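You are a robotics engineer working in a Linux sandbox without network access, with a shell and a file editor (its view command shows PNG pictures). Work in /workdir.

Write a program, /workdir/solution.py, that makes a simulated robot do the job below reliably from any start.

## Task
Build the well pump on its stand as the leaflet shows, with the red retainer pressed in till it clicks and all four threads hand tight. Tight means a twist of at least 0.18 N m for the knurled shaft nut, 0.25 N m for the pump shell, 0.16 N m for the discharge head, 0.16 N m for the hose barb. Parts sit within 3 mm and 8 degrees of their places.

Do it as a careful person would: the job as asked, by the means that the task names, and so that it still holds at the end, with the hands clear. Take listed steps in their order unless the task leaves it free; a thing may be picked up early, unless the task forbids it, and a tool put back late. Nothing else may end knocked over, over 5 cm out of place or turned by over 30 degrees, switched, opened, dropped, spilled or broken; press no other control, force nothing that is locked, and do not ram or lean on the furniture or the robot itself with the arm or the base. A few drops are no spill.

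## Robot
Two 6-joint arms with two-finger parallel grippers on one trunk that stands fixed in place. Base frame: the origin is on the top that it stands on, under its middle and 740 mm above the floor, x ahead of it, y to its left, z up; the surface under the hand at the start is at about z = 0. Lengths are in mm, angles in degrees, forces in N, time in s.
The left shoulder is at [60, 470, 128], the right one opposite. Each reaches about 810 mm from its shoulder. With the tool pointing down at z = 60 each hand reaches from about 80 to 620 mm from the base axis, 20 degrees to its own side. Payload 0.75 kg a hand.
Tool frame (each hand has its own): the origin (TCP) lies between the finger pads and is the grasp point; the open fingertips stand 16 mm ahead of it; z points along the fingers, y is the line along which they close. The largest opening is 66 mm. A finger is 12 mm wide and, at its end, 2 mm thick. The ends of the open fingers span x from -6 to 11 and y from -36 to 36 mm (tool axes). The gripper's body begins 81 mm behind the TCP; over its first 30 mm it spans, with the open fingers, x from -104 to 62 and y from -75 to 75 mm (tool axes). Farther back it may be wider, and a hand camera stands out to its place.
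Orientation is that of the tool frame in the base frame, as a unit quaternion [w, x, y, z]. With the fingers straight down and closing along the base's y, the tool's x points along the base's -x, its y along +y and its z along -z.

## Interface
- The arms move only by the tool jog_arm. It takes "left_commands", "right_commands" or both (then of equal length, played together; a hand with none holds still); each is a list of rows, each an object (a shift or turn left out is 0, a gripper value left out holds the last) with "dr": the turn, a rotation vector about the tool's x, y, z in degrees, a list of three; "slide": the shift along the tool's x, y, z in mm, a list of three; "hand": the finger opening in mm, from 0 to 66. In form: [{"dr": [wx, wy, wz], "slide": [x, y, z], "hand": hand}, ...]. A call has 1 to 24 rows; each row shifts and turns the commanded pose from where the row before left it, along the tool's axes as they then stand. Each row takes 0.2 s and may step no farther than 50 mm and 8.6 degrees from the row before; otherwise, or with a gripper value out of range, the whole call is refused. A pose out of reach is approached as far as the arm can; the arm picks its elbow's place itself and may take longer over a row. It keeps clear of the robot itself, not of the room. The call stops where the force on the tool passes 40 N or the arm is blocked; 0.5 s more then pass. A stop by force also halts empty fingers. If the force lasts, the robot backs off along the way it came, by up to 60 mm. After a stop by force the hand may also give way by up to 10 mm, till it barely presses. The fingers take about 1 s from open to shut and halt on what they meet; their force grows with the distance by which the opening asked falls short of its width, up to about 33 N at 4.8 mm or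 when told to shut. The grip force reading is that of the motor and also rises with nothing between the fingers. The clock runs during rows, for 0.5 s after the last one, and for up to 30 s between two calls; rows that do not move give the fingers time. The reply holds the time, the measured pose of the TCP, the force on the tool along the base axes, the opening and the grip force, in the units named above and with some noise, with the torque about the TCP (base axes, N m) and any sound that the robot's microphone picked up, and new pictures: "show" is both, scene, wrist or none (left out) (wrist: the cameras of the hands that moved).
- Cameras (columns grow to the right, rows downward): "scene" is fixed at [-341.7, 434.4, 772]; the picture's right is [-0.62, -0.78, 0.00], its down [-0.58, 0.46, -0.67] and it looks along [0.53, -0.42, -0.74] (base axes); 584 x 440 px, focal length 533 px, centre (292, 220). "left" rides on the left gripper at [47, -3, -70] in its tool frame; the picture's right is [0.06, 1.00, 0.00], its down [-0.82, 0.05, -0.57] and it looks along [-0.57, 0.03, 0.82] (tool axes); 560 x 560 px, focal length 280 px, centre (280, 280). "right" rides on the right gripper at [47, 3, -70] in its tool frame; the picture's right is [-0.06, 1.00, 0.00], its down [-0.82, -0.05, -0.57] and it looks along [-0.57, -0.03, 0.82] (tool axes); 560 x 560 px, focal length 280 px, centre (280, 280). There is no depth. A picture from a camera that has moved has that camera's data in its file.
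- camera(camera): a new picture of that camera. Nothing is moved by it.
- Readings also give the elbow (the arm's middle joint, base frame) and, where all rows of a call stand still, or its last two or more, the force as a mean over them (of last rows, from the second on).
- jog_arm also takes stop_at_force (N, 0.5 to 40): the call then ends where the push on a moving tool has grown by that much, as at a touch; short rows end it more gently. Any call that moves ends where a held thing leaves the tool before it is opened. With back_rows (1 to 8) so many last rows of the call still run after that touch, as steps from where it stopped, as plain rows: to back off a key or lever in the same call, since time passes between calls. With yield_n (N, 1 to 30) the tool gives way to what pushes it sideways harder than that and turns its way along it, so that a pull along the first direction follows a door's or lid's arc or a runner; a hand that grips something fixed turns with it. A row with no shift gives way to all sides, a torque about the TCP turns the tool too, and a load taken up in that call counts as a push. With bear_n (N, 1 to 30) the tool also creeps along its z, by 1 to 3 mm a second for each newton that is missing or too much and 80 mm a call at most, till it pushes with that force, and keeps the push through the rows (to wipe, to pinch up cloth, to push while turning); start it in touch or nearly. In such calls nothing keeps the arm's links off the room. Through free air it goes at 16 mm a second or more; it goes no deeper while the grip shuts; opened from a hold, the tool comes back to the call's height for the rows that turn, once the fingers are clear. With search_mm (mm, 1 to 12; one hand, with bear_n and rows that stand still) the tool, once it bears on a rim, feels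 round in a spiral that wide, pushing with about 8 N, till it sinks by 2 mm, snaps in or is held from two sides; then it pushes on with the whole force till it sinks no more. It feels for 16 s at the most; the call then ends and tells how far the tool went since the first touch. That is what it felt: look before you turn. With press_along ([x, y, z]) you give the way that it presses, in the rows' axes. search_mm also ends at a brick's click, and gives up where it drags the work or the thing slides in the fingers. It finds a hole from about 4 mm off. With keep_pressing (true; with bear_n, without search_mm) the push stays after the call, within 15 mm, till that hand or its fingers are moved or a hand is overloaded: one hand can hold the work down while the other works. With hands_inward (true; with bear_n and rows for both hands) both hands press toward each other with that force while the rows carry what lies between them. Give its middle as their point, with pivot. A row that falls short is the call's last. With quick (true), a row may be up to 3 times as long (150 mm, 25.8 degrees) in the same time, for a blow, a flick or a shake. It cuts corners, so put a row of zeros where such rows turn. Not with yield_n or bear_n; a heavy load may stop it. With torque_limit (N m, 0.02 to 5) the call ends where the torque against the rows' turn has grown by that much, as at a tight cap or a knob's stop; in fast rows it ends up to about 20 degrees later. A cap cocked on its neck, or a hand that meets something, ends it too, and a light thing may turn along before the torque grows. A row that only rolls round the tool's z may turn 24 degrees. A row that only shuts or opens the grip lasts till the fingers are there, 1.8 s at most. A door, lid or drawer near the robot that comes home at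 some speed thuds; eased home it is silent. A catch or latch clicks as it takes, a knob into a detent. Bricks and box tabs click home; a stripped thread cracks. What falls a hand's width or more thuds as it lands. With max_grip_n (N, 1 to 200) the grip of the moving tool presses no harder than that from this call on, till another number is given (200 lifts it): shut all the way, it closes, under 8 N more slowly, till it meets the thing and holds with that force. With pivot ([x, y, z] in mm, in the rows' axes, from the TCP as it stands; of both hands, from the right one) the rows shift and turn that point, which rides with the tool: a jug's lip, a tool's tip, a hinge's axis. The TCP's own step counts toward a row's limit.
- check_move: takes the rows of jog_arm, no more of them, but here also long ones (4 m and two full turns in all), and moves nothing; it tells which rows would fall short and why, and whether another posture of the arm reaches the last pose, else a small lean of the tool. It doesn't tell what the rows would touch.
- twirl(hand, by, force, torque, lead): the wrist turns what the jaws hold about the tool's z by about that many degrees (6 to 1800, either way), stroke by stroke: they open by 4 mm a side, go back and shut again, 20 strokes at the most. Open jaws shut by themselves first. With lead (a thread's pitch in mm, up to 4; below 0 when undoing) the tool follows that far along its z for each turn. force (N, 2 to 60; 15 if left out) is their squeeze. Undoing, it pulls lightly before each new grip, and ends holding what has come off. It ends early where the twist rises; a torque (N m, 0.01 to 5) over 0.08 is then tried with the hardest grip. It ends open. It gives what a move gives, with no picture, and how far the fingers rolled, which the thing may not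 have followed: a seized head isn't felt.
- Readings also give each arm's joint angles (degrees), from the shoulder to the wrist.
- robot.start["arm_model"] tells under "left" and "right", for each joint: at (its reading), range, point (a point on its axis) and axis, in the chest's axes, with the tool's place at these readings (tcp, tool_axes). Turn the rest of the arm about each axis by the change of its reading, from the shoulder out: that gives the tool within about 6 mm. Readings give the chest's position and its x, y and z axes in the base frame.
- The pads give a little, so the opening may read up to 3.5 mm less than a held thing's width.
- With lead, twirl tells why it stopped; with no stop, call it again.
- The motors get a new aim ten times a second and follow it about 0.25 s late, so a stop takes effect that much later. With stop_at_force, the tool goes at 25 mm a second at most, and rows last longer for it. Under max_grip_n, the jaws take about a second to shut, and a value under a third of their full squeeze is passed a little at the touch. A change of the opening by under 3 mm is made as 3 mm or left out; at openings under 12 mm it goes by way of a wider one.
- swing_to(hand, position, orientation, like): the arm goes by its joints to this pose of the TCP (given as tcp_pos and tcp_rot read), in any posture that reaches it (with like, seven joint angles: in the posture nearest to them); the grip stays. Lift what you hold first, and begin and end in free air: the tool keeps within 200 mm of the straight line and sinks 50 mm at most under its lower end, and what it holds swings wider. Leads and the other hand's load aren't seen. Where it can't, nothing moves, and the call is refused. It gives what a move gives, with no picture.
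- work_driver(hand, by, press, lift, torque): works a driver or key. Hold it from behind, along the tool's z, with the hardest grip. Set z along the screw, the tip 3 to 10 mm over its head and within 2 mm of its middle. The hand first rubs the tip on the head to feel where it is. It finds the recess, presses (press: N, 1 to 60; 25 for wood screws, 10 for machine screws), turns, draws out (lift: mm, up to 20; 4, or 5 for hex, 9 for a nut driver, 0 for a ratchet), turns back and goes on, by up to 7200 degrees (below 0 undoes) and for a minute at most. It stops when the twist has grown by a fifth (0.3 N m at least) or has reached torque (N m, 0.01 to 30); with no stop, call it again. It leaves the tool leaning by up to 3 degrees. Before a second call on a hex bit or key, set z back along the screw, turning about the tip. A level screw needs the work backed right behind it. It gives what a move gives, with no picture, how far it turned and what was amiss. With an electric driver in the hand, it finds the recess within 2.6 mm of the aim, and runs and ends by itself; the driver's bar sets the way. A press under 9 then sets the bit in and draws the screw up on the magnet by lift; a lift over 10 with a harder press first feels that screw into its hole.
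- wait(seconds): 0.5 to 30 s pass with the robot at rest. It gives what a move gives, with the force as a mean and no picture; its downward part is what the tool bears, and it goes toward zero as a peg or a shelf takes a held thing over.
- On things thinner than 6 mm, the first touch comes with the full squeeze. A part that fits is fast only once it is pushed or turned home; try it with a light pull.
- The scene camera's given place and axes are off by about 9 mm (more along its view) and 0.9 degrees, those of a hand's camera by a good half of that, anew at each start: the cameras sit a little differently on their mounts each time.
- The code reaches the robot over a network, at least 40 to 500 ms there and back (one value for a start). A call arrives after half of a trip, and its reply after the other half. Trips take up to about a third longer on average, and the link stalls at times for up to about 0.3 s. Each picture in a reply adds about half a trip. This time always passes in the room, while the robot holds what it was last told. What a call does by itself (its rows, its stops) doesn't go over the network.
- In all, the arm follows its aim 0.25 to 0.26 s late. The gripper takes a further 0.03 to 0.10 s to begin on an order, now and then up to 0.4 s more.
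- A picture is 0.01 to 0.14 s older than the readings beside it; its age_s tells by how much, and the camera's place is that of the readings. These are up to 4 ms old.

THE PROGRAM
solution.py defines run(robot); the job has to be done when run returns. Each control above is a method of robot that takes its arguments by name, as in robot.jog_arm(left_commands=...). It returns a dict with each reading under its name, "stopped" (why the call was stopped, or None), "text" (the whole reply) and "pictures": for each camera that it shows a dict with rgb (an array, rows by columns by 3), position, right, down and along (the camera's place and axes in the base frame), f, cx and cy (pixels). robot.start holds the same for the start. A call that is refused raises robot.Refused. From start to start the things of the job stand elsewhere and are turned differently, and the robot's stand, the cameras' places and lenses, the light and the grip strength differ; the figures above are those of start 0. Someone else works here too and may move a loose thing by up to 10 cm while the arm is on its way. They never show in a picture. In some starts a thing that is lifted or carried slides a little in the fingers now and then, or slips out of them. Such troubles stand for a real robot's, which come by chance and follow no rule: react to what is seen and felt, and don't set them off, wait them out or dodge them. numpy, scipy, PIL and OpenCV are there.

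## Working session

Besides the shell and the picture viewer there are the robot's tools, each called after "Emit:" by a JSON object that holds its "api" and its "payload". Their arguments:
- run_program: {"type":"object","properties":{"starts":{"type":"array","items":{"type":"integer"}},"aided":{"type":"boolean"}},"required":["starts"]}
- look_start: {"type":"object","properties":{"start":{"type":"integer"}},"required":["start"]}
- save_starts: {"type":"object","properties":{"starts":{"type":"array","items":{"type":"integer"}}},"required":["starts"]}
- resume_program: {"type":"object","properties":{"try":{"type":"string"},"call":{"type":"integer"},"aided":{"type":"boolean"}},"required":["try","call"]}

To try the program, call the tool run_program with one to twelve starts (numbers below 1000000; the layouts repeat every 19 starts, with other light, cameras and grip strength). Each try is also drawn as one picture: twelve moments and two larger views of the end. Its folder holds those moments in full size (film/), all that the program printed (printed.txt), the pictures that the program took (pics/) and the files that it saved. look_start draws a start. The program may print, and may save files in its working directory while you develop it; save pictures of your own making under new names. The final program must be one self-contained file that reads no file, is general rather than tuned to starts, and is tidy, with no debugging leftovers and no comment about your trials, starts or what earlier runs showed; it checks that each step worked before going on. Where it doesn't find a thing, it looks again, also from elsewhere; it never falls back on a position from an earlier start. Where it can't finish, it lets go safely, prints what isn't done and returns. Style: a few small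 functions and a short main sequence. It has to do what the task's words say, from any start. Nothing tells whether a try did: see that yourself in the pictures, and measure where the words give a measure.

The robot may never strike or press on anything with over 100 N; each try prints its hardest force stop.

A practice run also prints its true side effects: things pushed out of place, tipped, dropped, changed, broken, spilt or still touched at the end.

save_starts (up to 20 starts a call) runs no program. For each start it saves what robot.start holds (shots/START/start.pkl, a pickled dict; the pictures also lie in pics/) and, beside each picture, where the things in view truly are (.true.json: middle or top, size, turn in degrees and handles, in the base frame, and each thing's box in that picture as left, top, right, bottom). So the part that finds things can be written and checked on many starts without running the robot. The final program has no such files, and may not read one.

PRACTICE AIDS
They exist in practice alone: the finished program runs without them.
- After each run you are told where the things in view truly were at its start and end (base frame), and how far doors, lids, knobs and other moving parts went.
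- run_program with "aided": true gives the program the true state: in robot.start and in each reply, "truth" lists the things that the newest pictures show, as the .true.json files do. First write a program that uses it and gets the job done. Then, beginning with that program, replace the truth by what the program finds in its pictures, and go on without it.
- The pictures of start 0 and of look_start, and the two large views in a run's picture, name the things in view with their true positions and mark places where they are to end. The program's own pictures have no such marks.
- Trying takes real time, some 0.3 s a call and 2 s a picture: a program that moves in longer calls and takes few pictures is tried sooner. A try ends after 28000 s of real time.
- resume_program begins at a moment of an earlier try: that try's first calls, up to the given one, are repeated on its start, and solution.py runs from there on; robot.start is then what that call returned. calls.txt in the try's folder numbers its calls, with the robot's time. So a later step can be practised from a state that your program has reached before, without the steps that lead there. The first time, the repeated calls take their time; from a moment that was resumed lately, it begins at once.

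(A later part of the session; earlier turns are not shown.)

```bash
cd /workdir && cat src/a_head.py src/b_arm.py src/c_view.py
```

```text
"""Builds the well pump on its stand.

Each arm first calibrates itself from its own pictures. Every part is then found and measured by fitting its
outline to the hand camera's pictures, picked, measured again in the fingers, and brought onto the pump's axis.
Lengths are in mm, angles in degrees; a pose is a 4 x 4 matrix in the base frame.
"""
from collections import Counter
from contextlib import suppress
from functools import cache

import cv2
import numpy as np
from scipy.spatial.transform import Rotation

X, Y, Z = np.eye(3)
CHANCE = np.random.default_rng(0)


class Trouble(Exception):
    """A step did not work."""


# ---------------------------------------------------------------- poses

def turn(vector):
    """The pose that turns by a rotation vector."""
    T = np.eye(4)
    T[:3, :3] = cv2.Rodrigues(np.radians(np.asarray(vector, float)))[0]
    return T


def shift(vector):
    T = np.eye(4)
    T[:3, 3] = vector
    return T


def pose(position, axes):
    T = shift(position)
    T[:3, :3] = Rotation.from_matrix(axes).as_matrix()
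    return T


def inverse(T):
    return np.linalg.inv(T)


def apply(T, points):
    return np.asarray(points, float) @ T[:3, :3].T + T[:3, 3]


def turn_of(T):
    return Rotation.from_matrix(T[:3, :3]).as_rotvec(degrees=True)


def gap(A, B):
    """The shift and the turn, along the base axes, that lead from pose A to pose B."""
    return np.r_[B[:3, 3] - A[:3, 3], turn_of(B @ inverse(A))]


def nudged(T, step):
    """T shifted and turned about its own origin, along the base axes."""
    return shift(T[:3, 3] + step[:3]) @ turn(step[3:]) @ shift(-T[:3, 3]) @ T


def tool(position, yaw, pitch=0.0):
    """The tool pointing down, its camera facing the way of yaw, the fingers swung that way by pitch."""
    return shift(position) @ turn(Z * yaw) @ turn(Y * (180 - pitch))


def wrap(angle, period=360.0):
    return (angle + period / 2) % period - period / 2


def length(vector):
    return np.linalg.norm(vector, axis=-1)


def tilt_of(T):
    return np.degrees(np.arccos(np.clip(T[2, 2], -1, 1)))


def yaw_of(vector):
    return np.degrees(np.arctan2(vector[1], vector[0]))


# ---------------------------------------------------------------- arms

STICTION = np.array([0.28, 0.45, 0.5, 0.16, 0.16, 0.3])   # how far each joint trails its command
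STIFFNESS = np.array([1.15, 3.3, 3.4, 1.15, 1.75, 0.3])   # N m per degree
PADS = np.array([3, 0, 11.0])   # where the fingers hold a thing, tool frame
FULL_OPEN = 66.0
STILL = {'slide': [0, 0, 0]}


class Arm:
    """One arm. Its true joint angles are the read ones plus offsets that calibrate() finds."""

    def __init__(self, robot, side):
        self.robot, self.side = robot, side
        self.sign = 1 if side == 'left' else -1
        model = robot.start['arm_model'][side]
        points = np.array(model['point'] + [model['tcp']]) + robot.start['chest position'][2] * Z
        self.shoulder = points[1]
        self.links = length(np.diff(points[[1, 3, 5, 7]], axis=0))
        self.offsets, self.mount_error = np.zeros(6), np.eye(4)
        self.lag, self.push = np.zeros((2, 6))  # the command's lead for friction and for pressing
        self.load = None    # the part in the fingers, its pose in the tool frame
        self.heard = ''
        self.read(robot.start)
        self.command = self.angles - self.sag(self.angles)

    def chain(self, angles):
        """The poses of the elbow, the wrist and the tool."""
        upper, fore, hand = (shift(Z * link) for link in self.links)
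        elbow = shift(self.shoulder) @ turn(Z * angles[0]) @ turn(Y * angles[1]) @ upper
        wrist = elbow @ turn(Y * angles[2]) @ fore
        return elbow, wrist, wrist @ turn(Z * angles[3]) @ turn(Y * angles[4]) @ turn(Z * angles[5]) @ hand

    def forward(self, angles):
        return self.chain(angles)[2]

    def solve(self, T):
        """The joint angles for a tool pose, elbow up; beyond reach the arm is stretched."""
        upper, fore, hand = self.links
        wrist = T[:3, 3] - hand * T[:3, 2] - self.shoulder
        span = min(length(wrist), upper + fore - 0.01)
        bend = np.arccos((span ** 2 - upper ** 2 - fore ** 2) / (2 * upper * fore))
        lean = np.arctan2(length(wrist[:2]), wrist[2]) - np.arctan2(fore * np.sin(bend), upper + fore * np.cos(bend))
        arm = np.r_[yaw_of(wrist), np.degrees([lean, bend])]
        R = (turn(Z * arm[0]) @ turn(Y * (arm[1] + arm[2]))).T @ T
        return np.r_[arm, yaw_of(R[:, 2]), tilt_of(R), yaw_of([-R[2, 0], R[2, 1]])]

    @staticmethod
    def sag(angles):
        """How far the shoulder and the elbow give way under the arm's weight."""
        upper, fore = np.sin(np.radians([angles[1], angles[1] + angles[2]]))
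        return np.array([0, 0.75 * upper + 0.55 * fore, 0.65 * fore, 0, 0, 0])

    def read(self, reply):
        w, x, y, z = reply[self.side + '_tcp_rot']
        read = pose(reply[self.side + '_tcp_pos'], Rotation.from_quat([x, y, z, w]).as_matrix())
        self.angles = self.solve(read)
        self.width = reply[self.side + '_width']
        self.reply = reply

    @property
    def posture(self):
        return self.angles + self.offsets

    @property
    def pose(self):
        return self.forward(self.posture)

    def give(self, angles):
        """For each newton that the fingers press down with: how far each joint gives way, and how far they do."""
        heights = [apply(self.forward(angles + step), PADS)[2] for step in np.vstack([np.zeros(6), 0.1 * np.eye(6)])]
        drop = (heights[0] - np.array(heights[1:])) / 0.1
        joints = np.degrees(drop) / 1000 / STIFFNESS
        return joints, joints @ drop

    def rows(self, path, force=0.0):
        """The rows for a path of true joint angles, each joint led ahead by what it trails and gives way."""
        rows, last = [], self.posture
        for angles in path:
            moving = abs(angles - last) > 0.04
            self.lag = np.where(moving, STICTION * np.sign(angles - last), self.lag)
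            last = np.where(moving, angles, last)
            aim = np.where(moving, angles - self.offsets - self.sag(angles) + self.lag, self.command - self.push)
            self.push = force * self.give(angles)[0] if force else np.zeros(6)
            rows += self.rows_to(aim + self.push)
        return rows

    def rows_to(self, command):
        """The row that leads the command to these angles, or several where one would be too long."""
        move = inverse(self.forward(self.command)) @ self.forward(command)
        if length(move[:3, 3]) > 49 or length(turn_of(move)) > 8.4:
            return self.rows_to((self.command + command) / 2) + self.rows_to(command)
        self.command = command
        return [{'slide': move[:3, 3].tolist(), 'dr': turn_of(move).tolist()}]

    def jog(self, rows, look=False, **options):
        """Plays rows. Returns False if they were cut short."""
        for first in range(0, len(rows), 24):
            show = 'wrist' if look and first + 24 >= len(rows) else 'none'
            reply = self.robot.jog_arm(**{self.side + '_commands': rows[first:first + 24]}, show=show, **options)
            self.read(reply)
            self.heard += str(reply.get('heard') or '')
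            if reply.get('heard'): dbg('SOUND', reply['heard'])  #DBG
            if reply['stopped'] or 'out of reach' in reply['text']:
                dbg('CUT', self.side, [l for l in reply['text'].split('\n') if 'stopped' in l or 'reach' in l])  #DBG
                self.command, (self.lag, self.push) = self.angles, np.zeros((2, 6))
                if self.load and 'left the tool' in (reply['stopped'] or ''):
                    raise Trouble('the %s slipped out of the fingers' % self.load.kind.name)
                return False
        return True

    def line(self, *poses, step=30.0):
        """Joint angles along straight lines through the poses."""
        path = []
        for start, end in zip((self.pose,) + poses, poses):
            way = gap(start, end)
            count = int(np.ceil(max(length(way[:3]) / step, length(way[3:]) / 6, 0.01)))
            path += [self.solve(nudged(start, way * (k + 1) / count)) for k in range(count)]
        return path

    def sweep(self, end, start=None, fine=1):
        """Joint angles on the direct way to other joint angles."""
        start = self.posture if start is None else start
        probes = [self.forward(angles) for angles in np.linspace(start, end, 9)]
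        steps = np.array([gap(a, b) for a, b in zip(probes, probes[1:])])
        count = int(np.ceil(8 * fine * max(length(steps[:, :3]).max() / 38, length(steps[:, 3:]).max() / 7, 0.01)))
        return list(np.linspace(start, end, count + 1)[1:])

    def follow(self, path, hand=None, look=False):
        """Moves through free air, and learns from where the joints come to rest how far they are off their command."""
        before, rows = self.angles, self.rows(path) + [STILL] * (1 + look)
        if hand is not None:
            rows[0] = dict(rows[0], hand=float(hand))
        if not self.jog(rows, look):
            raise Trouble('the %s arm was held up' % self.side)
        moved = self.angles - before
        slid = (moved * np.sign(self.lag) > 0.15) | (abs(moved) > 2)
        self.command = np.where(slid, self.angles - self.sag(self.angles) + self.lag, self.command)

    def go(self, *poses, step=30.0, **options):
        self.follow(self.line(*poses, step=step), **options)

    def feel(self, T, force=0.0, step=3.0, **options):
        """Moves slowly to a pose while the fingers may touch something, or press down on it with a force."""
        return self.jog(self.rows(self.line(T, step=step), force) + [STILL] * 2, **options)

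    def trim(self, T, point=(0, 0, 0), tolerance=(1, 1, 4), tries=4):
        """Brings a point of the tool to where it is at T. Small steps are left to the wrist, which sticks least."""
        def miss(angles):
            there = self.forward(angles)
            return np.r_[(apply(T, point) - apply(there, point)) / tolerance, gap(there, T)[3:] * 0.3]

        for _ in range(tries):
            angles = self.posture
            dbg('trim', miss(angles)[:3] * tolerance, gap(self.pose, T)[3:])  #DBG
            if length(miss(angles)[:3]) < 1:
                return
            J = np.array([miss(angles) - miss(angles + d) for d in np.eye(6)[3:]]).T
            angles[3:] += np.linalg.lstsq(J, miss(angles), rcond=None)[0]
            self.follow([angles if length(miss(angles)) < 0.8 else self.solve(T)])

    def settle(self, force=0.0):
        """Lets the arm rest where it is, pressing down with this force and no more."""
        self.lag, self.push = np.zeros(6), force * self.give(self.angles)[0]
        steps = np.linspace(self.command, self.angles - self.sag(self.angles) + self.push, 4)[1:]
        self.jog([row for command in steps for row in self.rows_to(command)] + [STILL])

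    def roll(self, angle, sink=0.0, **options):
        """Turns the last joint alone, while the tool goes ahead by sink. Returns False if that was cut short."""
        count = int(abs(angle) / 23.5) + 1
        self.command = self.solve(self.forward(self.command) @ shift(Z * sink) @ turn(Z * angle))
        return self.jog([{'dr': [0, 0, angle / count], 'slide': [0, 0, sink / count]}] * count + [STILL] * 2, **options)

    def grip(self, opening, force=200):
        self.jog([{'hand': float(opening)}, STILL], max_grip_n=force)

    @property
    def twist(self):
        """The torque with which the tool turns clockwise, seen from above."""
        return self.reply[self.side + '_ft_torque'][2]

    @property
    def clicked(self):
        """Whether a catch was heard to take, and not to come out again."""
        return max(self.heard.rfind('snap'), self.heard.rfind('click')) > self.heard.rfind('pop')

    def shot(self):
        """The joint angles, the opening and the hand camera's picture of this moment."""
        if self.side not in self.reply.get('pictures', {}):
            self.reply = dict(self.reply, pictures=self.robot.camera(camera=self.side)['pictures'])
        return self.angles, self.width, self.reply['pictures'][self.side]

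    def look(self):
        return View(self, *self.shot())

# ---------------------------------------------------------------- seeing

FAINT = 0.03    # the change of log colour per pixel at an edge that just counts


def camera_of(picture):
    return pose(picture['position'], np.array([picture['right'], picture['down'], picture['along']]).T)


def finger_corners(width, side):
    """The corners of one finger in the tool frame."""
    return np.array([[3 + along * (5 + 0.3 * back), side * (width / 2 + 0.08 * back + out * 0.2 * back), 15.5 - back]
                     for back in (0, 72) for along in (-1, 1) for out in (0, 1)])


class View:
    """A hand camera's picture with the camera's true pose."""

    def __init__(self, arm, angles, width, picture):
        self.tool = arm.forward(angles + arm.offsets)
        self.camera = self.tool @ arm.mount_error @ inverse(arm.forward(angles)) @ camera_of(picture)
        self.eye, self.f = self.camera[:3, 3], picture['f']
        self.centre = np.array([picture['cx'], picture['cy']]) - 0.5
        self.rgb = picture['rgb']  #DBG
        red, green, blue = np.log(cv2.GaussianBlur(picture['rgb'].astype(np.float32), (0, 0), 0.7) + 40).transpose(2, 0, 1)
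        self.colour = np.dstack([(red + green + blue) / 3, 2 * (red - green), 2 * (green - blue)])
        right, down = (cv2.Sobel(self.colour, -1, *order, ksize=1, scale=0.5) for order in ((1, 0), (0, 1)))
        doubled = np.dstack([(right ** 2 - down ** 2).sum(2), 2 * (right * down).sum(2)])
        strength = np.sqrt(length(doubled))[..., None] + 1e-6
        self.edges = doubled / strength     # as long as the edge is strong, at twice the angle of its normal
        self.soft_edges = cv2.GaussianBlur(self.edges / (strength + FAINT), (0, 0), 1.2)
        self.clear = np.pad(np.ones(np.subtract(red.shape, 8), np.float32), 4)
        for side in (-1, 1):
            self.cover(apply(self.tool, finger_corners(width, side)))

    def cover(self, points):
        """Leaves out what lies behind a thing with these corners."""
        hull = cv2.convexHull(self.project(points).round().astype(np.int32))
        cv2.fillConvexPoly(self.clear, hull, 0)
        cv2.polylines(self.clear, [hull], True, 0, 7)

    def project(self, points):
        local = (points - self.eye) @ self.camera[:3, :3]
        return local[..., :2] / np.maximum(local[..., 2:], 1) * self.f + self.centre


def sample(image, pixels, kind=cv2.INTER_LINEAR):
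    flat = np.clip(pixels, -9, 9999).astype(np.float32).reshape(-1, pixels.shape[-2], 2)
    return cv2.remap(image, flat, None, kind).reshape(pixels.shape[:-1] + image.shape[2:])


def edge_across(edges, normals):
    """How strongly the picture changes along the normals, and not across them."""
    x, y = normals[..., 0], normals[..., 1]
    return edges[..., 0] * (x * x - y * y) + edges[..., 1] * (2 * x * y)


def circle(radius, height, count):
    angles = np.arange(count) * 2 * np.pi / count
    return np.c_[radius * np.cos(angles), radius * np.sin(angles), np.full(count, height)]


def segments(starts, ends, count):
    """Points on straight edges, each with its edge's direction."""
    ways = np.asarray(ends, float) - starts
    shares = (np.arange(count) + 1)[:, None, None] / (count + 1)
    return np.c_[(starts + shares * ways).reshape(-1, 3), np.tile(ways / length(ways)[:, None], (count, 1))]


def polygon(corners, count):
    return segments(corners, np.roll(corners, -1, axis=0), count)


class Wire:
    """A shape of nothing but edges."""

    def __init__(self, marks):
        self.marks = marks

    def outline(self, eye):
        return self.marks[:, :3], self.marks[:, 3:]


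class Shape:
    """A solid of revolution about z, from closed profiles of (radius, height), with straight edges if it has any.

    Cores hide what lies behind them, but show no edges of their own.
    """

    def __init__(self, profiles, edges=np.zeros((0, 6)), cores=()):
        self.profiles = [np.array(profile, float) for profile in profiles]
        corners = np.vstack(self.profiles)
        self.radius, self.height = corners.max(0)
        self.solid = np.zeros((int(4 * self.height) + 160, 4 * 52), np.uint8)
        for profile in self.profiles + [np.array(core) for core in cores]:
            cv2.fillPoly(self.solid, [(4 * profile + (0, 4)).round().astype(np.int32)], 1)
        levels = np.linspace(corners[:, 1].min() + 0.5, self.height - 0.5, int(self.height / 7) + 3)
        self.hull = np.vstack([circle(self.solid[int(4 * z) + 4].nonzero()[0].max(initial=0) / 4, z, 14) for z in levels])
        self.solid = cv2.erode(self.solid, np.ones((3, 3), np.uint8))
        rings = np.vstack([circle(r, z, int(14 + 1.6 * r)) for r, z in np.unique(corners, axis=0) if r > 0])
        self.marks = np.vstack([np.c_[rings, np.cross(Z, rings) / length(rings[:, :2])[:, None]], edges])
        self.walls = np.array([(a[0], z) for profile in self.profiles for a, b in zip(profile, profile[1:])
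                               if a[0] == b[0] > 0 and b[1] > a[1] for z in np.arange(a[1] + 1.5, b[1] - 1, 2)])

    def outline(self, eye):
        """The points of the edges and the contour that an eye at this place sees, with their directions."""
        radius, height = self.walls.T
        half = np.arccos(np.minimum(radius / (length(eye[:2]) + 1e-9), 1))
        contour = [np.c_[radius * np.cos(a), radius * np.sin(a), height, np.tile(Z, (len(a), 1))][half > 0.1]
                   for a in (np.arctan2(eye[1], eye[0]) + half, np.arctan2(eye[1], eye[0]) - half)]
        marks = np.vstack([self.marks] + contour)
        sight = (eye - marks[:, :3]) / length(eye - marks[:, :3])[:, None]
        probes = marks[:, None, :3] + sight[:, None] * np.geomspace(1, 2 * self.radius + self.height, 100)[:, None]
        hidden = sample(self.solid, 4 * np.stack([length(probes[..., :2]), probes[..., 2] + 1], -1)).any(1)
        return marks[~hidden, :3], marks[~hidden, 3:]


def sightings(shape, T, views):
    """For each view that shows the shape at T: its edge points from T's origin, and their normals in the picture."""
    for view in views:
        points, directions = shape.outline(apply(inverse(T), view.eye))
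        points, directions = points @ T[:3, :3].T, directions @ T[:3, :3].T
        pixels = view.project(points + T[:3, 3])
        along = view.project(points + T[:3, 3] + 0.1 * directions) - pixels
        seen = sample(view.clear, pixels[None])[0] > 0.9
        if seen.sum() > 12:
            yield view, points[seen], (along[:, ::-1] * (1, -1) / (length(along)[:, None] + 1e-9))[seen]


def own_axes(T):
    return np.kron(np.eye(2), T[:3, :3])


def search(shape, T, views, spread, rounds=5, count=400):
    """The pose, within spread of T along and about its own axes, at which the shape's edges fit the pictures best."""
    for stage in range(rounds):
        seen = list(sightings(shape, T, views))
        if not seen:
            break
        middle = np.vstack([points for _, points, _ in seen]).mean(0)
        steps = (CHANCE.uniform(-1, 1, (count // (1 + stage), 6)) * spread * 0.55 ** stage) @ own_axes(T).T
        steps[0] = 0
        turns = Rotation.from_rotvec(steps[:, 3:], degrees=True).as_matrix()
        steps[:, :3] += middle - turns @ middle
        score = 0
        for view, points, normals in seen:
            some = slice(0, None, 1 + len(points) // 90)
            pixels = view.project(points[some] @ turns.transpose(0, 2, 1) + (T[:3, 3] + steps[:, :3])[:, None])
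            score += edge_across(sample(view.soft_edges, pixels), normals[some]).sum(1) * some.step
        T = nudged(T, steps[score.argmax()])
    return T


def refine(shape, T, views, spread):
    """Draws the shape's edges onto the nearest ones of the pictures; spread tells how far T may be off.

    Returns the pose and the share of the edges that were found.
    """
    start, support = T, 0.0
    for reach in (3.0, 2.0, 1.5, 1.2, 1.0):
        offsets = np.linspace(-2, 2, 21) * reach
        normal = own_axes(start) * np.maximum(spread, 1e-3) ** -2.0 @ own_axes(start).T
        pull, found = -normal @ gap(start, T), []
        for view, points, normals in sightings(shape, T, views):
            pixels = view.project(points + T[:3, 3])
            probes = pixels[:, None] + offsets[:, None] * normals[:, None]
            edge = edge_across(sample(view.edges, probes, cv2.INTER_CUBIC), normals[:, None])
            peaks = np.pad((edge[:, 1:-1] >= edge[:, :-2]) & (edge[:, 1:-1] > edge[:, 2:]), ((0, 0), (1, 1)))
            rank = peaks * np.tanh(edge / FAINT) / (1 + (offsets / reach) ** 2) ** 2
            best = np.clip(rank.argmax(1), 1, 19)
            low, top, high = (edge[np.arange(len(best)), best + k] for k in (-1, 0, 1))
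            miss = offsets[best] + 0.1 * reach * np.clip((high - low) / np.maximum(2 * top - low - high, 1e-6), -1, 1)
            weight = np.maximum(rank.max(1), 0) / (2 * reach) ** 2
            moves = np.concatenate([np.broadcast_to(np.eye(3)[:, None], (3, len(points), 3)),
                                    np.cross(np.eye(3)[:, None], points) * np.pi / 180])
            J = ((view.project(points + T[:3, 3] + 0.01 * moves) - pixels) * normals).sum(-1).T * 100
            normal, pull = normal + J.T @ (J * weight[:, None]), pull + J.T @ (weight * miss)
            found.append(rank.max(1))
        if found:
            T, support = nudged(T, np.linalg.solve(normal, pull)), np.concatenate(found).mean()
    return T, support


def measure(shape, T, views, play, lean):
    """Fits a round shape that is most likely close to T, but may be off by as much as play and lean."""
    close = refine(shape, search(shape, T, views, [3, 3, 2, 3, 3, 0]), views, [1.5, 1.5, 1, 2, 2, 0])
    wide = search(shape, T, views, [play, play, play, lean, lean, 0], rounds=6, count=4000)
    wide = refine(shape, wide, views, [2, 2, 2, 4, 4, 0])
    return wide if wide[1] > close[1] + 0.04 else close
```

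```bash
cd /workdir && cat src/d_calib.py src/e_parts.py src/f_find.py
```

```text
# ---------------------------------------------------------------- calibration

def feature_matches(pictures):
    """Points seen twice: the two pictures' numbers and the two lines of sight in the camera's axes."""
    sift = cv2.SIFT_create(1500, contrastThreshold=0.02, enable_precise_upscale=True)
    found, matches = [], []
    for i, picture in enumerate(pictures):
        points, looks = sift.detectAndCompute(cv2.cvtColor(picture['rgb'], cv2.COLOR_RGB2GRAY), None)
        pixels = np.array([p.pt for p in points]) + 0.5 - (picture['cx'], picture['cy'])
        rays = np.c_[pixels / picture['f'], np.ones(len(points))]
        for j, (other_rays, other_looks) in enumerate(found):
            for best, second in cv2.BFMatcher().knnMatch(looks, other_looks, k=2):
                a, b = rays[best.queryIdx], other_rays[best.trainIdx]
                if best.distance < 0.7 * second.distance and length(a - b) > 0.015:
                    matches.append([i, j, *a, *b])
        found.append((rays, looks))
    matches = np.array(matches)
    return matches[:, 0].astype(int), matches[:, 1].astype(int), matches[:, 2:5], matches[:, 5:]


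def camera_shift(arm, shots):
    """How far the camera sits from its given place, by where it sees the open fingers."""
    angles, width, picture = shots[0]
    backdrop = np.percentile([shot[2]['rgb'] for shot in shots], 75, axis=0)
    view = View(arm, angles, width, dict(picture, rgb=backdrop))
    view.clear[:] = 1
    fingers = Wire(np.vstack([segments(c[[0, 0, 2]], [c[2], 0.6 * c[0] + 0.4 * c[4], 0.8 * c[2] + 0.1 * (c[6] + c[7])], 15)
                              for c in (finger_corners(FULL_OPEN, side) for side in (-1, 1))]))
    T = search(fingers, view.tool, [view], [20, 20, 20, 0, 0, 0], rounds=6, count=20000)
    T, support = refine(fingers, T, [view], [5, 5, 5, 0, 0, 0])
    dbg('fingers', support)  #DBG
    return (inverse(T) @ view.tool @ arm.mount_error)[:3, 3]


def calibrate(arm, shots, matches):
    """Finds the joint offsets and the camera's true mount under which matched lines of sight meet."""
    first, second, rays_a, rays_b = matches
    mounts = [inverse(arm.forward(angles)) @ camera_of(picture) for angles, _, picture in shots]

    def misses(values):
        error = nudged(np.eye(4), values[6:])
        cameras = np.array([arm.forward(angles + values[:6]) @ error @ mount
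                            for (angles, _, _), mount in zip(shots, mounts)])
        a = np.einsum('nij,nj->ni', cameras[first, :3, :3], rays_a)
        b = np.einsum('nij,nj->ni', cameras[second, :3, :3], rays_b)
        base = cameras[first, :3, 3] - cameras[second, :3, 3]
        line_a = np.einsum('nji,nj->ni', cameras[first, :3, :2], np.cross(base, b))
        line_b = np.einsum('nji,nj->ni', cameras[second, :3, :2], np.cross(base, a))
        return shots[0][2]['f'] * (np.cross(base, b) * a).sum(1) / np.hypot(length(line_a), length(line_b) + 1e-6)

    likely = np.r_[np.zeros(6), camera_shift(arm, shots), np.zeros(3)]
    spread = np.array([0.01, 0.4, 0.4, 2, 2, 2, 0.3, 0.3, 0.3, 0.5, 0.5, 0.5])
    pairs = first * len(shots) + second
    share = np.minimum(1, 40 / np.bincount(pairs)[pairs])
    values = likely.copy()
    for scale in np.geomspace(12, 0.7, 25):
        miss = misses(values)
        J = np.array([(misses(values + d) - miss) * 1e3 for d in np.eye(12) * 1e-3]).T
        weight = share / (2 * scale * (1 + (miss / scale) ** 2)) ** 2
        normal = J.T @ (J * weight[:, None]) + np.diag(spread ** -2.0)
        values -= np.linalg.solve(normal, J.T @ (weight * miss) + (values - likely) / spread ** 2)
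    arm.offsets, arm.mount_error = values[:6], nudged(np.eye(4), values[6:])
    dbg('calib', arm.side, values, len(miss), (abs(miss) < 1).sum(), np.median(abs(miss)[abs(miss) < 2]))  #DBG
    return (abs(miss) < 1).sum() > 150


def find_heading(arm, shots):
    """Finds the offset of the first joint, which only the trunk's foot can tell."""
    views = best_views([View(arm, *shot) for shot in shots], 40 * Z)
    T, support = refine(TRUNK, search(TRUNK, np.eye(4), views, [25, 3, 2, 0, 0, 0], count=1500), views, [2, 2, 2, 0, 0, 0])
    dbg('trunk', T[:3, 3], support)  #DBG
    arm.offsets[0] += yaw_of(-arm.shoulder) - yaw_of(T[:3, 3] - arm.shoulder)
    return support > 0.3


def triangulated(views, matches):
    """The places of the matched points."""
    first, second, *rays = matches
    cameras = np.array([view.camera for view in views])
    a, b = (np.einsum('nij,nj->ni', cameras[k, :3, :3], ray / length(ray)[:, None]) for k, ray in zip(matches, rays))
    base, across = cameras[second, :3, 3] - cameras[first, :3, 3], np.cross(a, b)
    depth = (np.cross(base, b) * across).sum(1) / length(across) ** 2
    met = (abs((base * across).sum(1)) < 1.5 * length(across)) & (length(across) > 0.1) & (depth > 0)
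    return (cameras[first, :3, 3] + depth[:, None] * a)[met]


# ---------------------------------------------------------------- the parts and the leaflet

def tube(bore, radius, top, foot=0):
    return [(bore, foot), (radius, foot), (radius, top), (bore, top)]


def hexagon(flats, height):
    return circle(flats / 3 ** 0.5, height, 6)


class Kind:
    """A kind of part: its shape, how it looks from above, and where it is gripped.

    top is a ring on its upper side (inner radius, outer radius, height), colour that ring's against the table's;
    waist is the diameter and the height at which the fingers take it; side is the side on which it is laid out.
    """

    def __init__(self, name, side, profiles, top, colour, waist):
        self.name, self.side, self.shape = name, side, Shape(profiles)
        self.top, self.colour, self.waist = top, colour, waist


SCREEN = Kind('inlet screen', 'right', [tube(25.5, 28, 26)],
              top=(24, 29, 26), colour=(0.25, -0.22, -0.35), waist=(56, 18))
IMPELLER = Kind('impeller', 'left', [tube(12.9, 20.1, 8.1), tube(6.2, 9.5, 20, 2)],
                top=(12, 20, 8), colour=(0.3, -0.2, -0.23), waist=(19, 15.5))
DIFFUSER = Kind('diffuser', 'left', [[(21.8, 0), (24.5, 0), (24.5, 20.1), (21.4, 20.1), (21.4, 22.6), (10, 22.6),
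                                      (10, 18), (21.8, 18)]],
                top=(8, 24, 22), colour=(-0.43, -0.24, -0.41), waist=(49, 10))
SLEEVE = Kind('bearing sleeve', 'left', [[(4.3, 0), (9.4, 0), (9.4, 12), (5.1, 12), (4.3, 11.2)]],
              top=(0, 9, 12), colour=(-0.5, -0.22, -0.39), waist=(19, 8))
NUT = Kind('shaft nut', 'left', [[(4.1, 0), (14.1, 0), (14.1, 12), (4.9, 12), (4.1, 11.2)]],
           top=(4, 14, 12), colour=(0.1, 0.0, 0.5), waist=(27, 7))
SHELL = Kind('pump shell', 'right', [tube(25.5, 28, 156)],
             top=(24, 29, 156), colour=(0.35, -0.27, -0.39), waist=(56, 130))
HEAD = Kind('discharge head', 'right', [[(9, 0), (25, 0), (25, 10.6), (28.2, 10.6), (28.2, 27.6), (26, 30.4), (20, 30.4),
                                         (20, 41.5), (15.8, 41.5), (15.8, 22.5), (9, 22.5)]],
            top=(9, 28, 30), colour=(-0.25, -0.52, -0.85), waist=(56, 20))
POPPET = Kind('valve poppet', 'right', [[(0, 0), (6.8, 0), (6.8, 9.9), (14, 9.9), (14, 12.8), (6, 12.8), (6, 41.6),
                                         (0, 41.6)]],
              top=(0, 14, 13), colour=(0.3, -0.23, -0.33), waist=(12, 36))
RETAINER = Kind('retainer', 'right', [[(8, 0), (14.3, 0), (15.8, 2), (15.8, 6), (18.5, 6), (18.5, 14), (6.5, 14),
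                                       (6.5, 2)]],
                top=(6, 18, 14), colour=(0.0, 0.85, -0.3), waist=(37, 12))
BARB = Kind('hose barb', 'right', [[(20, 0), (25.3, 0), (25.3, 24), (23.4, 26.2), (11.4, 26.2), (11.4, 58), (8.7, 58),
                                    (8.7, 22), (20, 22)]],
            top=(9, 25, 26), colour=(-0.2, 0.16, 0.58), waist=(50, 14))
STAND = Kind('stand', None, [[(0, 10), (28.5, 10), (28.5, 18), (24.5, 18), (24.5, 57), (21.7, 57), (21.7, 60), (0, 60)],
                             tube(0, 4, 186, 158)],
             top=(30, 62, 10), colour=(-0.17, -0.8, -0.44), waist=None)
PLAINEST_FIRST = [HEAD, RETAINER, BARB, POPPET, SHELL, SCREEN, DIFFUSER, IMPELLER, NUT, SLEEVE]
PLATE = np.array([[60, 60, 10], [-60, 60, 10], [-60, -60, 10], [60, -60, 10]])
TRUNK = Shape([[(0, 0), (50.3, 0), (50.3, 46.5), (46, 51.5), (0, 51.5)]], cores=[tube(0, 38, 51.5, 40)])


class Step:
    """A step of the leaflet. Heights are those of the part's foot over the table.

    seat: where it ends. rest: where it is let go, if that is higher. drop: how much higher still it may be let go.
    gates: where it meets something that it has little play on. tight: below this it takes a firm push.
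    thread: the pitch of its thread and the twist that makes it tight.
    """

    def __init__(self, kind, seat, gates, rest=None, drop=0, tight=0, thread=None):
        self.kind, self.seat, self.gates, self.drop, self.tight, self.thread = kind, seat, gates, drop, tight, thread
        self.rest = rest or seat
        self.symmetry = 60 if kind is IMPELLER else 10


LEAFLET = [
    Step(SCREEN, 18, [186, 57], drop=25),
    *(step for rise in range(0, 100, 20) for step in (Step(IMPELLER, 60 + rise, [184, 156], tight=153),
                                                      Step(DIFFUSER, 57 + rise, [168, 62 + rise]))),
    Step(SLEEVE, 160, [186]),
    Step(NUT, 172, [186], rest=179, thread=(1.25, 0.18)),
    Step(SHELL, 44, [157], rest=50, thread=(2, 0.25)),
    Step(HEAD, 190, [200], rest=196, thread=(2, 0.16)),
    Step(POPPET, 204, [223]),
    Step(RETAINER, 226, [244], rest=228.5),
    Step(BARB, 220, [240], rest=226, thread=(2, 0.16))]


class Part:
    def __init__(self, kind, pose):
        self.kind, self.pose = kind, pose

    def hull(self):
        return apply(self.pose, self.kind.shape.hull)


def pump_shape(steps):
    """The stand with these steps done. Its x axis points at the label and at a corner of the shaft."""
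    profiles = [profile + (0, step.seat) for step in steps for profile in step.kind.shape.profiles]
    edges = np.vstack([polygon(PLATE, 40), segments(hexagon(11.8, 60), hexagon(11.8, 153), 25)])
    return Shape(STAND.shape.profiles + profiles, edges, cores=[tube(0, 5.9, 158, 58)])

# ---------------------------------------------------------------- finding things

CELL = 2.0
TABLE = np.stack(np.meshgrid(np.arange(-110, 380, CELL), np.arange(-460, 460, CELL), 0.0, indexing='ij'), -1)[:, :, 0]
FOUND = 0.42    # the share of its edges from which a thing counts as found


def colours_at(views, points):
    """Each view's colours at the points, and how much it counts there: most from above."""
    colours, weights = [], []
    for view in views:
        pixels, sight = view.project(points), view.eye - points
        colours.append(sample(view.colour, pixels))
        weights.append(sample(view.clear, pixels) * np.maximum(sight[..., 2] / length(sight) - 0.45, 0) ** 2)
    return np.array(colours), np.array(weights)


def table_colour(views):
    colours, weights = colours_at(views, TABLE[35:195:4, 50:-50:4])
    return np.median(colours[weights > 0.02], axis=0)


def likeness(colours, colour):
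    """Above 0 where colours, taken against the table's, are nearer to this colour than to the table's."""
    scale = np.array([0.5, 1, 1])
    return np.clip((length(colours * scale) - 1.3 * length((colours - colour) * scale)) / length(colour * scale), -0.3, 1)


def likely_poses(kind, views, table, taken, count, lying=False):
    """The poses on the table, outside the taken circles, at which the colours are most like a part of this kind."""
    (inner, outer, height), shape = kind.top, kind.shape
    grid = np.dstack(np.mgrid[-50:51, -50:51]) * CELL
    if lying:
        height, turns = 1.5 * shape.radius, [turn(Z * yaw) for yaw in range(0, 180, 15)]
        attitudes = [T @ shift(Z * shape.radius) @ turn(Y * 90) @ shift(-Z * shape.height / 2) for T in turns]
        outside = [(abs(grid @ T[:2, :2]) - (shape.height / 2, 0.8 * shape.radius)).max(-1) for T in turns]
    else:
        attitudes, outside = [np.eye(4)], [np.where(length(grid) < inner, 1, length(grid) - outer)]
    colours, weights = colours_at(views, TABLE + Z * (height + 6))
    like = (likeness(colours - table, kind.colour) * weights).sum(0) / (weights.sum(0) + 0.02)
    masks = [(far <= 0, abs(far - 11) < 5) for far in outside]
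    score = np.array([cv2.filter2D(like, -1, 1.3 * on / on.sum() - around / around.sum()) for on, around in masks])
    for place, reach in taken:
        score[:, length(TABLE[..., :2] - place[:2]) < reach + 0.5 * outer] = -1
    for _ in range(count):
        attitude, row, column = np.unravel_index(score.argmax(), score.shape)
        if score.max() > 0.25:
            yield shift(TABLE[row, column] + 6 * Z) @ attitudes[attitude]
        score[:, length(TABLE - TABLE[row, column]) < outer + 12] = -1


def even_spots(views, table, middle):
    """Spots about a middle where a part can be set down, the evenest and nearest first."""
    colours, weights = colours_at(views, TABLE + 4 * Z)
    mosaic = ((colours - table) * weights[..., None]).sum(0) / (weights.sum(0)[..., None] + 1e-6)
    change = length(np.dstack(np.gradient(cv2.GaussianBlur(mosaic, (0, 0), 1.5), axis=(0, 1))))
    rough = cv2.dilate(change + (weights.sum(0) < 0.03), cv2.getStructuringElement(cv2.MORPH_ELLIPSE, (33, 33)))
    cost = (100 * rough + length(TABLE - middle) / 100)[::6, ::6].ravel()
    return TABLE[::6, ::6].reshape(-1, 3)[cost.argsort()[:300]]


def best_views(views, point, count=5):
    """The views that show a point unhidden and from nearest."""
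    shown = [view for view in views if sample(view.clear, view.project(point + circle(12, 0, 8))[None]).mean() > 0.7]
    return sorted(shown, key=lambda view: length(view.eye - point))[:count]


def locate(kind, T, views):
    """Fits a part that stands, leans or lies about at T. Returns its pose and the share of its edges that were found."""
    shape, lying = kind.shape, tilt_of(T) > 45
    views = best_views(views, apply(T, Z * (shape.height / 2 if lying else kind.top[2])))
    fits = []
    for tilt, count in ((0, 500), (28, 3000)):
        spread = [6, 6, 5 + shape.height / 8, 10 + tilt / 3, 10, 0] if lying else [6, 6, 5, tilt, tilt, 0]
        found = search(shape, T, views, spread, count=count + 3000 * lying)
        fits.append(refine(shape, found, views, [2, 2, 2, spread[3] / 4, spread[4] / 4, 0]))
    return max(fits, key=lambda fit: fit[1] + 0.03 * (tilt_of(fit[0]) < 0.1))


def end_for_end(kind, T):
    return T @ shift(Z * kind.shape.height) @ turn(X * 180)


def label_seen(T, views):
    """How much of the shell's teal label the views show at its upper end, less what they show at the lower one."""
    rings = np.array([circle(28, z, 90) for z in (*range(100, 140, 4), *range(20, 60, 4))])
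    points, outward, seen = apply(T, rings), (rings * (1, 1, 0)) @ T[:3, :3].T, 0
    for view in views:
        shown = (sample(view.clear, view.project(points)) > 0.9) & (((view.eye - points) * outward).sum(-1) > 0)
        if shown.any():
            colours = sample(view.colour, view.project(points))
            _, red, green = (colours - np.median(colours[shown], axis=0)).transpose(2, 0, 1)
            teal = shown & (red < -0.3) & (green - red > 0.3)
            seen += teal[:10].sum() - teal[10:].sum()
    dbg('label', seen)  #DBG
    return seen


def turned_to_socket(T, views):
    """An impeller's pose, turned so that its x axis points at a corner of its hexagonal hole."""
    socket, views = Wire(polygon(hexagon(12.1, 20), 10)), best_views(views, apply(T, 20 * Z)) or views
    poses = [T @ turn(Z * angle) for angle in range(0, 60, 10)]
    return max((refine(socket, each, views, [0.3, 0.3, 0.1, 0.1, 0.1, 5]) for each in poses), key=lambda fit: fit[1])[0]


def locate_stand(shape, place, views):
    """Fits the stand about at a place. Returns its pose and the share of its edges that were found."""
    views = best_views(views, place + 40 * Z, 6)
    plate = Wire(polygon(PLATE, 30))
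    poses = [search(plate, shift(place) @ turn(Z * yaw), views, [15, 15, 2, 0, 0, 15], count=3000) for yaw in (0, 30, 60)]
    T = max((refine(plate, each, views, [2, 2, 1, 0, 0, 2]) for each in poses), key=lambda fit: fit[1])[0]

    def lettering(side):
        colours, weights = colours_at(views, apply(side, np.mgrid[42:53, -28:29, 10:11][..., 0].T))
        weights = weights * (colours[..., 1] < 0.15)    # not the brass
        white = (colours[..., :2].sum(-1) * weights).sum((1, 2)) / (weights.sum((1, 2)) + 1e-9)
        return np.percentile(white[weights.sum((1, 2)) > 0.2 * weights.sum((1, 2)).max()], 30)

    sides = [T @ turn(Z * angle) for angle in range(0, 360, 90)]
    return refine(shape, max(sides, key=lettering), views, [2, 2, 2, 0.5, 0.5, 1])


def leaflet_surface(points):
    """Points all over the leaflet, which is the plane behind the parts that holds most of the given points."""
    points = points[(abs(points - (420, 0, 205)) < (190, 400, 195)).all(1)]
    a, b, c = points[CHANCE.integers(len(points), size=(3, 300))]
    normals = np.cross(b - a, c - a)
    near = abs(points @ normals.T - (a * normals).sum(1)) < 4 * length(normals)
    points = points[near[:, near.sum(0).argmax()]]
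    plane = np.linalg.lstsq(np.c_[np.ones(len(points)), points[:, 1:]], points[:, 0], rcond=None)[0]
    low, high = np.percentile(points[:, 1], [0.5, 99.5])
    y, z = (grid.ravel() for grid in np.mgrid[low - 30:high + 30:22j, 0:280:15j])
    return np.c_[plane[0] + plane[1] * y + plane[2] * z, y, z]
```

```bash
cd /workdir && cat src/g_plan.py src/h_bench.py src/z_dev.py
```

```text
# ---------------------------------------------------------------- room to move

GRIPPER = np.array([[[-30, -80, -115], [30, 80, -76]], [[25, -14, -125], [62, 14, -68]],
                    [[-110, -32, -150], [-30, 32, -84]], [[-42, -45, -240], [42, 45, -115]]])    # boxes, tool frame
GRIPPER_CORNERS = np.array([[box[i, 0], box[j, 1], box[k, 2]] for box in GRIPPER for i, j, k in np.ndindex(2, 2, 2)])
WALL = 498    # the left elbow meets a wall beyond this y


def slack(arm, angles):
    """How many degrees a posture is from a joint's end, the wrist's dead point, full stretch and the wall."""
    elbow = arm.chain(angles)[0]
    return min(168 - abs(angles[[0, 3, 5]]).max(), 75 - angles[1], angles[2] - 14, 158 - angles[2],
               angles[4] - 14, 120 - angles[4], (WALL - elbow[1, 3]) / 5)


def room(arm, angles, opening, points, load=None):
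    """How far the arm and its load keep from the points and the table, beyond what each of its parts needs."""
    elbow, wrist, T = arm.chain(angles)
    local = apply(inverse(T), points)
    local = local[length(local + 80 * Z) < 260]
    body = np.maximum(GRIPPER[:, 0] - local[:, None], local[:, None] - GRIPPER[:, 1]).max(2)
    back, aside = 15.5 - local[:, 2], abs(local[:, 1]) - opening / 2
    fingers = np.max([abs(local[:, 0] - 3) - 5 - 0.3 * back, -aside, aside - 2 - 0.42 * back, -back, back - 92], axis=0)
    forearm = apply(inverse(wrist), points)
    forearm[:, 2] -= np.clip(forearm[:, 2], -arm.links[1], 0)
    gaps = [body.min(initial=99) - 6, fingers.min(initial=99) - 2, length(forearm).min() - 48,
            apply(T, GRIPPER_CORNERS)[:, 2].min() - 16]
    if load:
        shape, held = load.kind.shape, apply(inverse(load.pose), local)
        outside = [length(held[:, :2]) - shape.radius, -held[:, 2], held[:, 2] - shape.height]
        gaps.append(np.max(outside, axis=0).min(initial=99))
    return min(gaps)


def route(arm, goal, points):
    """A way from where the arm is to a posture, clear of the points: the direct one, or one by way of others."""
    start = arm.posture
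    tips = np.vstack([PADS + 5 * Z] + ([arm.load.hull()] if arm.load else []))

    def clear(angles):
        return min(room(arm, angles, arm.width, points, arm.load), apply(arm.forward(angles), tips)[:, 2].min() - 8)

    ends = [(arm.forward(angles), clear(angles)) for angles in (start, goal)]
    least = min(slack(arm, start), slack(arm, goal), 0) - 0.5

    def passable(angles, margin):
        away = [length(gap(end, arm.forward(angles))) for end, _ in ends]
        needed = min(margin, *(there - 2 + margin / 150 * far for (_, there), far in zip(ends, away)))
        return slack(arm, angles) >= least and clear(angles) >= needed

    for margin in (22, 15, 9):
        for attempt in range(250):
            stops = [start]
            for share in np.sort(CHANCE.uniform(-0.1, 1.1, min(attempt, 1 + attempt % 2)).clip(0, 1)):
                step = np.r_[CHANCE.normal(0, 0.4, 2), CHANCE.uniform(0, 1), CHANCE.normal(0, 0.06, 3)]
                between = arm.forward(start + share * (goal - start))
                stops.append(arm.solve(nudged(between, step * min(40 + 4 * attempt, 260))))
            legs = list(zip(stops, stops[1:] + [goal]))
            if all(passable(angles, margin) for angles in stops[1:]):
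                if all(passable(angles, margin) for a, b in legs for angles in arm.sweep(b, a, fine=2)):
                    if attempt > 100 or margin < 22: dbg('route', margin, attempt)  #DBG
                    return [angles for a, b in legs for angles in arm.sweep(b, a) + [b]][:-1]
    raise Trouble('there is no free way for the %s arm' % arm.side)


def awkwardness(arm, poses, opening, points, load=None):
    """What it costs to stand in each of these poses; infinite where the arm cannot."""
    cost = 0
    for T in poses:
        angles = arm.solve(T)
        free = slack(arm, angles)
        space = room(arm, angles, opening, points, load) if free > 0 else -1
        if space < 0:
            return np.inf
        cost = max(cost, 12 / (2 + space) + 20 / (3 + free) + (abs(angles[3]) + abs(angles[5])) / 200)
    return cost


# ---------------------------------------------------------------- the bench

# Views over the left half of the table (x, y, z, yaw, pitch); the right arm takes them mirrored.
TOUR = np.array([(200, 240, 250, 0, -10), (60, 185, 240, 0, -10), (110, 180, 222, -60, 0), (130, 180, 222, -135, -5),
                 (170, 130, 215, -115, 35), (190, 110, 215, -75, 20), (200, 120, 215, -35, 35), (220, 160, 215, 10, 10),
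                 (180, 70, 225, -75, 35), (170, 230, 240, -45, -15)])
ELSEWHERE = np.array([(260, 250, 235, -100, -15), (240, 300, 235, -20, 0), (60, 250, 235, -120, -10)])
PARKED = (200, 260, 250, -30, 0)


def viewpoint(arm, x, y, z, yaw, pitch):
    return tool([x, y * arm.sign, z], yaw * arm.sign, pitch)


def on_pump(arm, height, angle=0.0):
    return arm.stand @ shift(Z * height) @ turn(Z * angle)


def on_axis(arm, T):
    return length((inverse(arm.stand) @ T)[:2, 3]) < 15


class Bench:
    """What is known of the table: the loose parts, the stand, what is built on it, and the fixed things."""

    def __init__(self, robot):
        self.arms = [Arm(robot, 'right'), Arm(robot, 'left')]
        self.busy = self.arms[-1]    # the other arm is out of the way
        self.parts, self.done, self.pump = [], [], pump_shape([])
        self.fixed = np.vstack([circle(r, z, 24) for r, z in ((50, 8), (50, 28), (50, 47), (45, 68), (33, 88), (33, 108))]
                               + [circle(24, z, 10) - X * 0.3 * (z - 110) for z in range(125, 480, 20)]
                               + [circle(r, z, 30) + arm.shoulder * (1, 1, 0) for arm in self.arms
                                  for r, z in ((98, 15), (70, 45), (65, 75), (60, 110), (55, 145))])

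    @property
    def todo(self):
        return LEAFLET[len(self.done):]

    def missing(self):
        """The kinds of the parts that are still needed and whose places are not known."""
        return list((Counter(step.kind for step in self.todo) - Counter(part.kind for part in self.parts)).elements())

    def on_pump(self):
        """The part that is on the pump but not yet done with, in a list."""
        return [part for part in self.parts if on_axis(self.busy, part.pose)][-1:]

    def nearer_arm(self):
        """The arm that reaches the top of the pump more easily."""
        return min(self.arms, key=lambda arm: length(arm.stand[:3, 3] - arm.shoulder) + 20 * (arm is not self.busy))

    def finish(self, step, part):
        self.parts.remove(part)
        self.done.append(step)
        self.pump = pump_shape(self.done)

    def obstacles(self, arm, without=None):
        """Points on everything that this arm has to keep clear of."""
        plate = np.mgrid[-60:61:20, -60:61:20, 10:11].reshape(3, -1).T
        return np.vstack([self.fixed, apply(arm.stand, np.vstack([self.pump.hull, plate]))]
                         + [part.hull() for part in self.parts if part is not without])

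    def taken(self, arm):
        """The circles on the table where no further part can be."""
        return ([(np.zeros(3), 52), (arm.stand[:3, 3], 30)] + [(each.shoulder, 90) for each in self.arms]
                + [(apply(part.pose, Z * z), part.kind.shape.radius) for part in self.parts
                   for z in np.arange(10, part.kind.shape.height, 30)])

    def travel(self, arm, T, **options):
        if arm is not self.busy:
            self.park()
            self.busy = arm
        arm.follow(route(arm, arm.solve(T), self.obstacles(arm)), **options)

    def park(self):
        self.travel(self.busy, viewpoint(self.busy, *PARKED))

    def shape_on_axis(self, step):
        """The shape of a step's part, as far as the pump lets it be seen."""
        cores = [profile - (0, step.rest) for profile in self.pump.profiles]
        return Shape(step.kind.shape.profiles, cores=cores)


def find_stand(bench, arm, views):
    for T in likely_poses(STAND, views, arm.table, [], 3):
        T, support = locate_stand(bench.pump, T[:3, 3] * (1, 1, 0), views)
        dbg('stand', T[:3, 3], yaw_of(T[:, 0]), support)  #DBG
        if support > FOUND:
            arm.stand = T
            return
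    raise Trouble('the stand is not to be seen')


def look_at_stand(bench, arm, views):
    """Measures anew where the stand is, since it shifts a little as it is worked on."""
    close, wide = (refine(bench.pump, T, views, [2, 2, 0, 0, 0, 1])
                   for T in (arm.stand, search(bench.pump, arm.stand, views, [6, 6, 0, 0, 0, 8], count=800)))
    T, support = wide if wide[1] > close[1] + 0.02 else close
    dbg('stand', gap(arm.stand, T)[[0, 1, 5]], support)  #DBG
    if support < 0.8 * FOUND:
        raise Trouble('the stand is not where it was')
    change = T @ inverse(arm.stand)
    for each in bench.arms:
        each.stand = change @ each.stand


def find_parts(bench, arm, views, kinds):
    """Adds the missing parts of these kinds that the views show, standing or else lying."""
    for kind in (kind for kind in PLAINEST_FIRST if kind in kinds):
        for lying in (False, True):
            count = bench.missing().count(kind)
            for T in likely_poses(kind, views, arm.table, bench.taken(arm), count + 4, lying) if count else ():
                poses = [T, end_for_end(kind, T)] if lying else [T]
                T, support = max((locate(kind, each, views) for each in poses), key=lambda fit: fit[1])
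                dbg('found' if support > FOUND else 'not', kind.name, T[:3, 3], tilt_of(T), support)  #DBG
                if support > FOUND and kind is SHELL:
                    label = label_seen(T, views)
                    if abs(label) > 8 or not lying:
                        bench.parts.append(Part(kind, end_for_end(kind, T) if label < -8 else T))
                elif support > FOUND:
                    bench.parts.append(Part(kind, turned_to_socket(T, views) if kind is IMPELLER else T))
                if kind not in bench.missing():
                    break


def find_on_axis(bench, arm, views):
    """Adds the next part if it has come to rest on the pump."""
    step = bench.todo[0]
    shape, views = bench.shape_on_axis(step), best_views(views, on_pump(arm, step.rest)[:3, 3])
    heights = np.arange(step.seat, max(step.gates) + 9, 10)
    T, support = max((measure(shape, on_pump(arm, z), views, 6, 15) for z in heights), key=lambda fit: fit[1])
    dbg('on axis', (inverse(arm.stand) @ T)[:3, 3], support)  #DBG
    if support > FOUND and (inverse(arm.stand) @ T)[2, 3] > step.seat - 4:
        bench.parts.append(Part(step.kind, turned_to_socket(T, views) if step.kind is IMPELLER else T))


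def own_kinds(arm):
    return [step.kind for step in LEAFLET if step.kind.side == arm.side]


def survey(bench):
    """Each arm looks over its half of the table, calibrates itself, and finds the stand and the parts there."""
    for arm in bench.arms:
        arm.go(shift([-20, 0, 25]) @ arm.pose, viewpoint(arm, *PARKED))
    for arm in bench.arms:
        shots = []
        for _ in range(3):
            for place in TOUR:
                arm.follow(arm.sweep(arm.solve(viewpoint(arm, *place))), look=True)
                shots = shots[-15:] + [arm.shot()]
            matches = feature_matches([picture for _, _, picture in shots])
            if calibrate(arm, shots, matches) and find_heading(arm, shots):
                break
        else:
            raise Trouble('the %s arm could not be calibrated' % arm.side)
        views = [View(arm, *shot) for shot in shots]
        arm.table = table_colour(views)
        arm.spots = even_spots(views, arm.table, np.array([200, 210 * arm.sign, 0]))
        bench.fixed = np.vstack([bench.fixed, leaflet_surface(triangulated(views, matches))])
        find_stand(bench, arm, views)
        find_parts(bench, arm, views, own_kinds(arm))
    for arm in bench.arms:
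        if set(bench.missing()) & set(own_kinds(arm)):
            look_around(bench, arm)


def look_around(bench, arm):
    """Looks over the arm's half of the table again, from other places, and finds the things there anew."""
    views = []
    for place in np.vstack([TOUR[:-1], ELSEWHERE]):
        T = viewpoint(arm, *place + CHANCE.uniform(-1, 1, 5) * (20, 20, 0, 15, 5) + (0, 0, 10, 0, 0))
        if awkwardness(arm, [T], FULL_OPEN + 20, bench.obstacles(arm)) < 5:
            bench.travel(arm, T, hand=FULL_OPEN, look=True)
            views.append(arm.look())
    try:
        look_at_stand(bench, arm, best_views(views, on_pump(arm, 60)[:3, 3]))
    except Trouble:
        before = arm.stand
        find_stand(bench, arm, views)
        for other in (other for other in bench.arms if other is not arm):
            other.stand = arm.stand @ inverse(before) @ other.stand
    for part in list(bench.parts):
        near = best_views(views, apply(part.pose, Z * part.kind.top[2]))
        if on_axis(arm, part.pose):
            bench.parts.remove(part)
        elif part.pose[1, 3] * arm.sign > -40 and len(near) > 1:
            part.pose, support = measure(part.kind.shape, part.pose, near, 4, 5)
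            if support < FOUND:
                dbg('gone', part.kind.name, part.pose[:3, 3], support)  #DBG
                bench.parts.remove(part)
    if bench.todo[0].kind in bench.missing():
        find_on_axis(bench, arm, views)
    find_parts(bench, arm, views, own_kinds(arm) + [bench.todo[0].kind])

import pickle, traceback, time
np.set_printoptions(precision=2, suppress=True, linewidth=220)
class Log:
    def __init__(s, robot):
        s._r = robot; s.start = robot.start; s.Refused = robot.Refused; s.calls = [('start', {}, robot.start)]
    def __getattr__(s, n):
        f = getattr(s._r, n)
        def g(**k):
            r = f(**k); s.calls.append((n, k, r)); return r
        return g
_LOG = {'robot': None, 'lines': [], 'data': []}
def dbg(*a):
    r = _LOG['robot']
    head = '' if r is None else '%d %.0fs ' % (len(r.calls) - 1, next(c[2]['time'] for c in r.calls[::-1] if 'time' in c[2]))
    line = head + ' '.join(('%.2f' % x if isinstance(x, (float, np.floating)) else ' '.join(str(x).split())) for x in a)
    if r is None:
        if _LOG.get('echo', True): print(line)
    else: _LOG['lines'].append(line)
def keep(*a):
    r = _LOG['robot']
    if r is not None: _LOG['data'].append((len(r.calls) - 1,) + a)
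def logged(main):
    def run(robot):
        robot = _LOG['robot'] = Log(robot); _LOG['lines'].clear(); _LOG['data'].clear(); keep('offset', OFFSET)
        try: main(robot)
        except Exception:
            dbg(traceback.format_exc()); print(traceback.format_exc()[-200:])
        finally:
            open('dbg.txt', 'w').write('\n'.join(_LOG['lines']) + '\n')
            pickle.dump(robot.calls, open('log.pkl', 'wb')); pickle.dump(_LOG['data'], open('data.pkl', 'wb'))
    return run
def checkpoint(bench, name=None):
    name = name or 's%d' % len(bench.done)
    kinds = {id(v): k for k, v in globals().items() if isinstance(v, Kind)}
    def arm(a):
        d = {k: v for k, v in vars(a).items() if k not in ('robot', 'reply', 'load')}
        d['load'] = a.load and (kinds[id(a.load.kind)], a.load.pose)
        return d
    state = dict(arms=[arm(a) for a in bench.arms], parts=[(kinds[id(p.kind)], p.pose) for p in bench.parts],
                 done=len(bench.done), busy=bench.arms.index(bench.busy), fixed=bench.fixed)
    keep('state', name, pickle.dumps(state)); dbg('=====', name, bench.todo[0].kind.name if bench.todo else '')
def restore(robot, blob):
    state, g = pickle.loads(blob), globals()
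    if 'built' in state:
        state = dict(arms=[state['right'], state['left']], parts=state['parts'], done=len(state['built']), fixed=state['rest']['fixed'],
                     busy=int(len(state['built']) in range(2, 12)))
        for d in state['arms']: d.update(push=np.zeros(6), heard='', spots=np.array([[x, y * d['sign'], 0.] for x in (130, 190) for y in (260, 200)]))
    bench = object.__new__(Bench); bench.fixed = state['fixed']; bench.arms = []
    for d in state['arms']:
        a = object.__new__(Arm); vars(a).update(d); a.robot = robot; a.reply = {}
        a.load = a.load and Part(g[a.load[0]], a.load[1]); bench.arms.append(a)
    bench.parts = [Part(g[k], T) for k, T in state['parts']]; bench.busy = bench.arms[state['busy']]
    bench.done = LEAFLET[:state['done']]; bench.pump = pump_shape(bench.done)
    return bench
RESUME = None
OFFSET = 0
LAST = 99
_full_run = run
def run(robot):
    if not RESUME and LAST == 99: return _full_run(robot)
    bench = restore(robot, RESUME[1]) if RESUME else Bench(robot)
    if not RESUME: survey(bench)
    for step in bench.todo:
        checkpoint(bench)
        if len(bench.done) >= LAST: return
        install(bench, step)
    checkpoint(bench); bench.park()
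```

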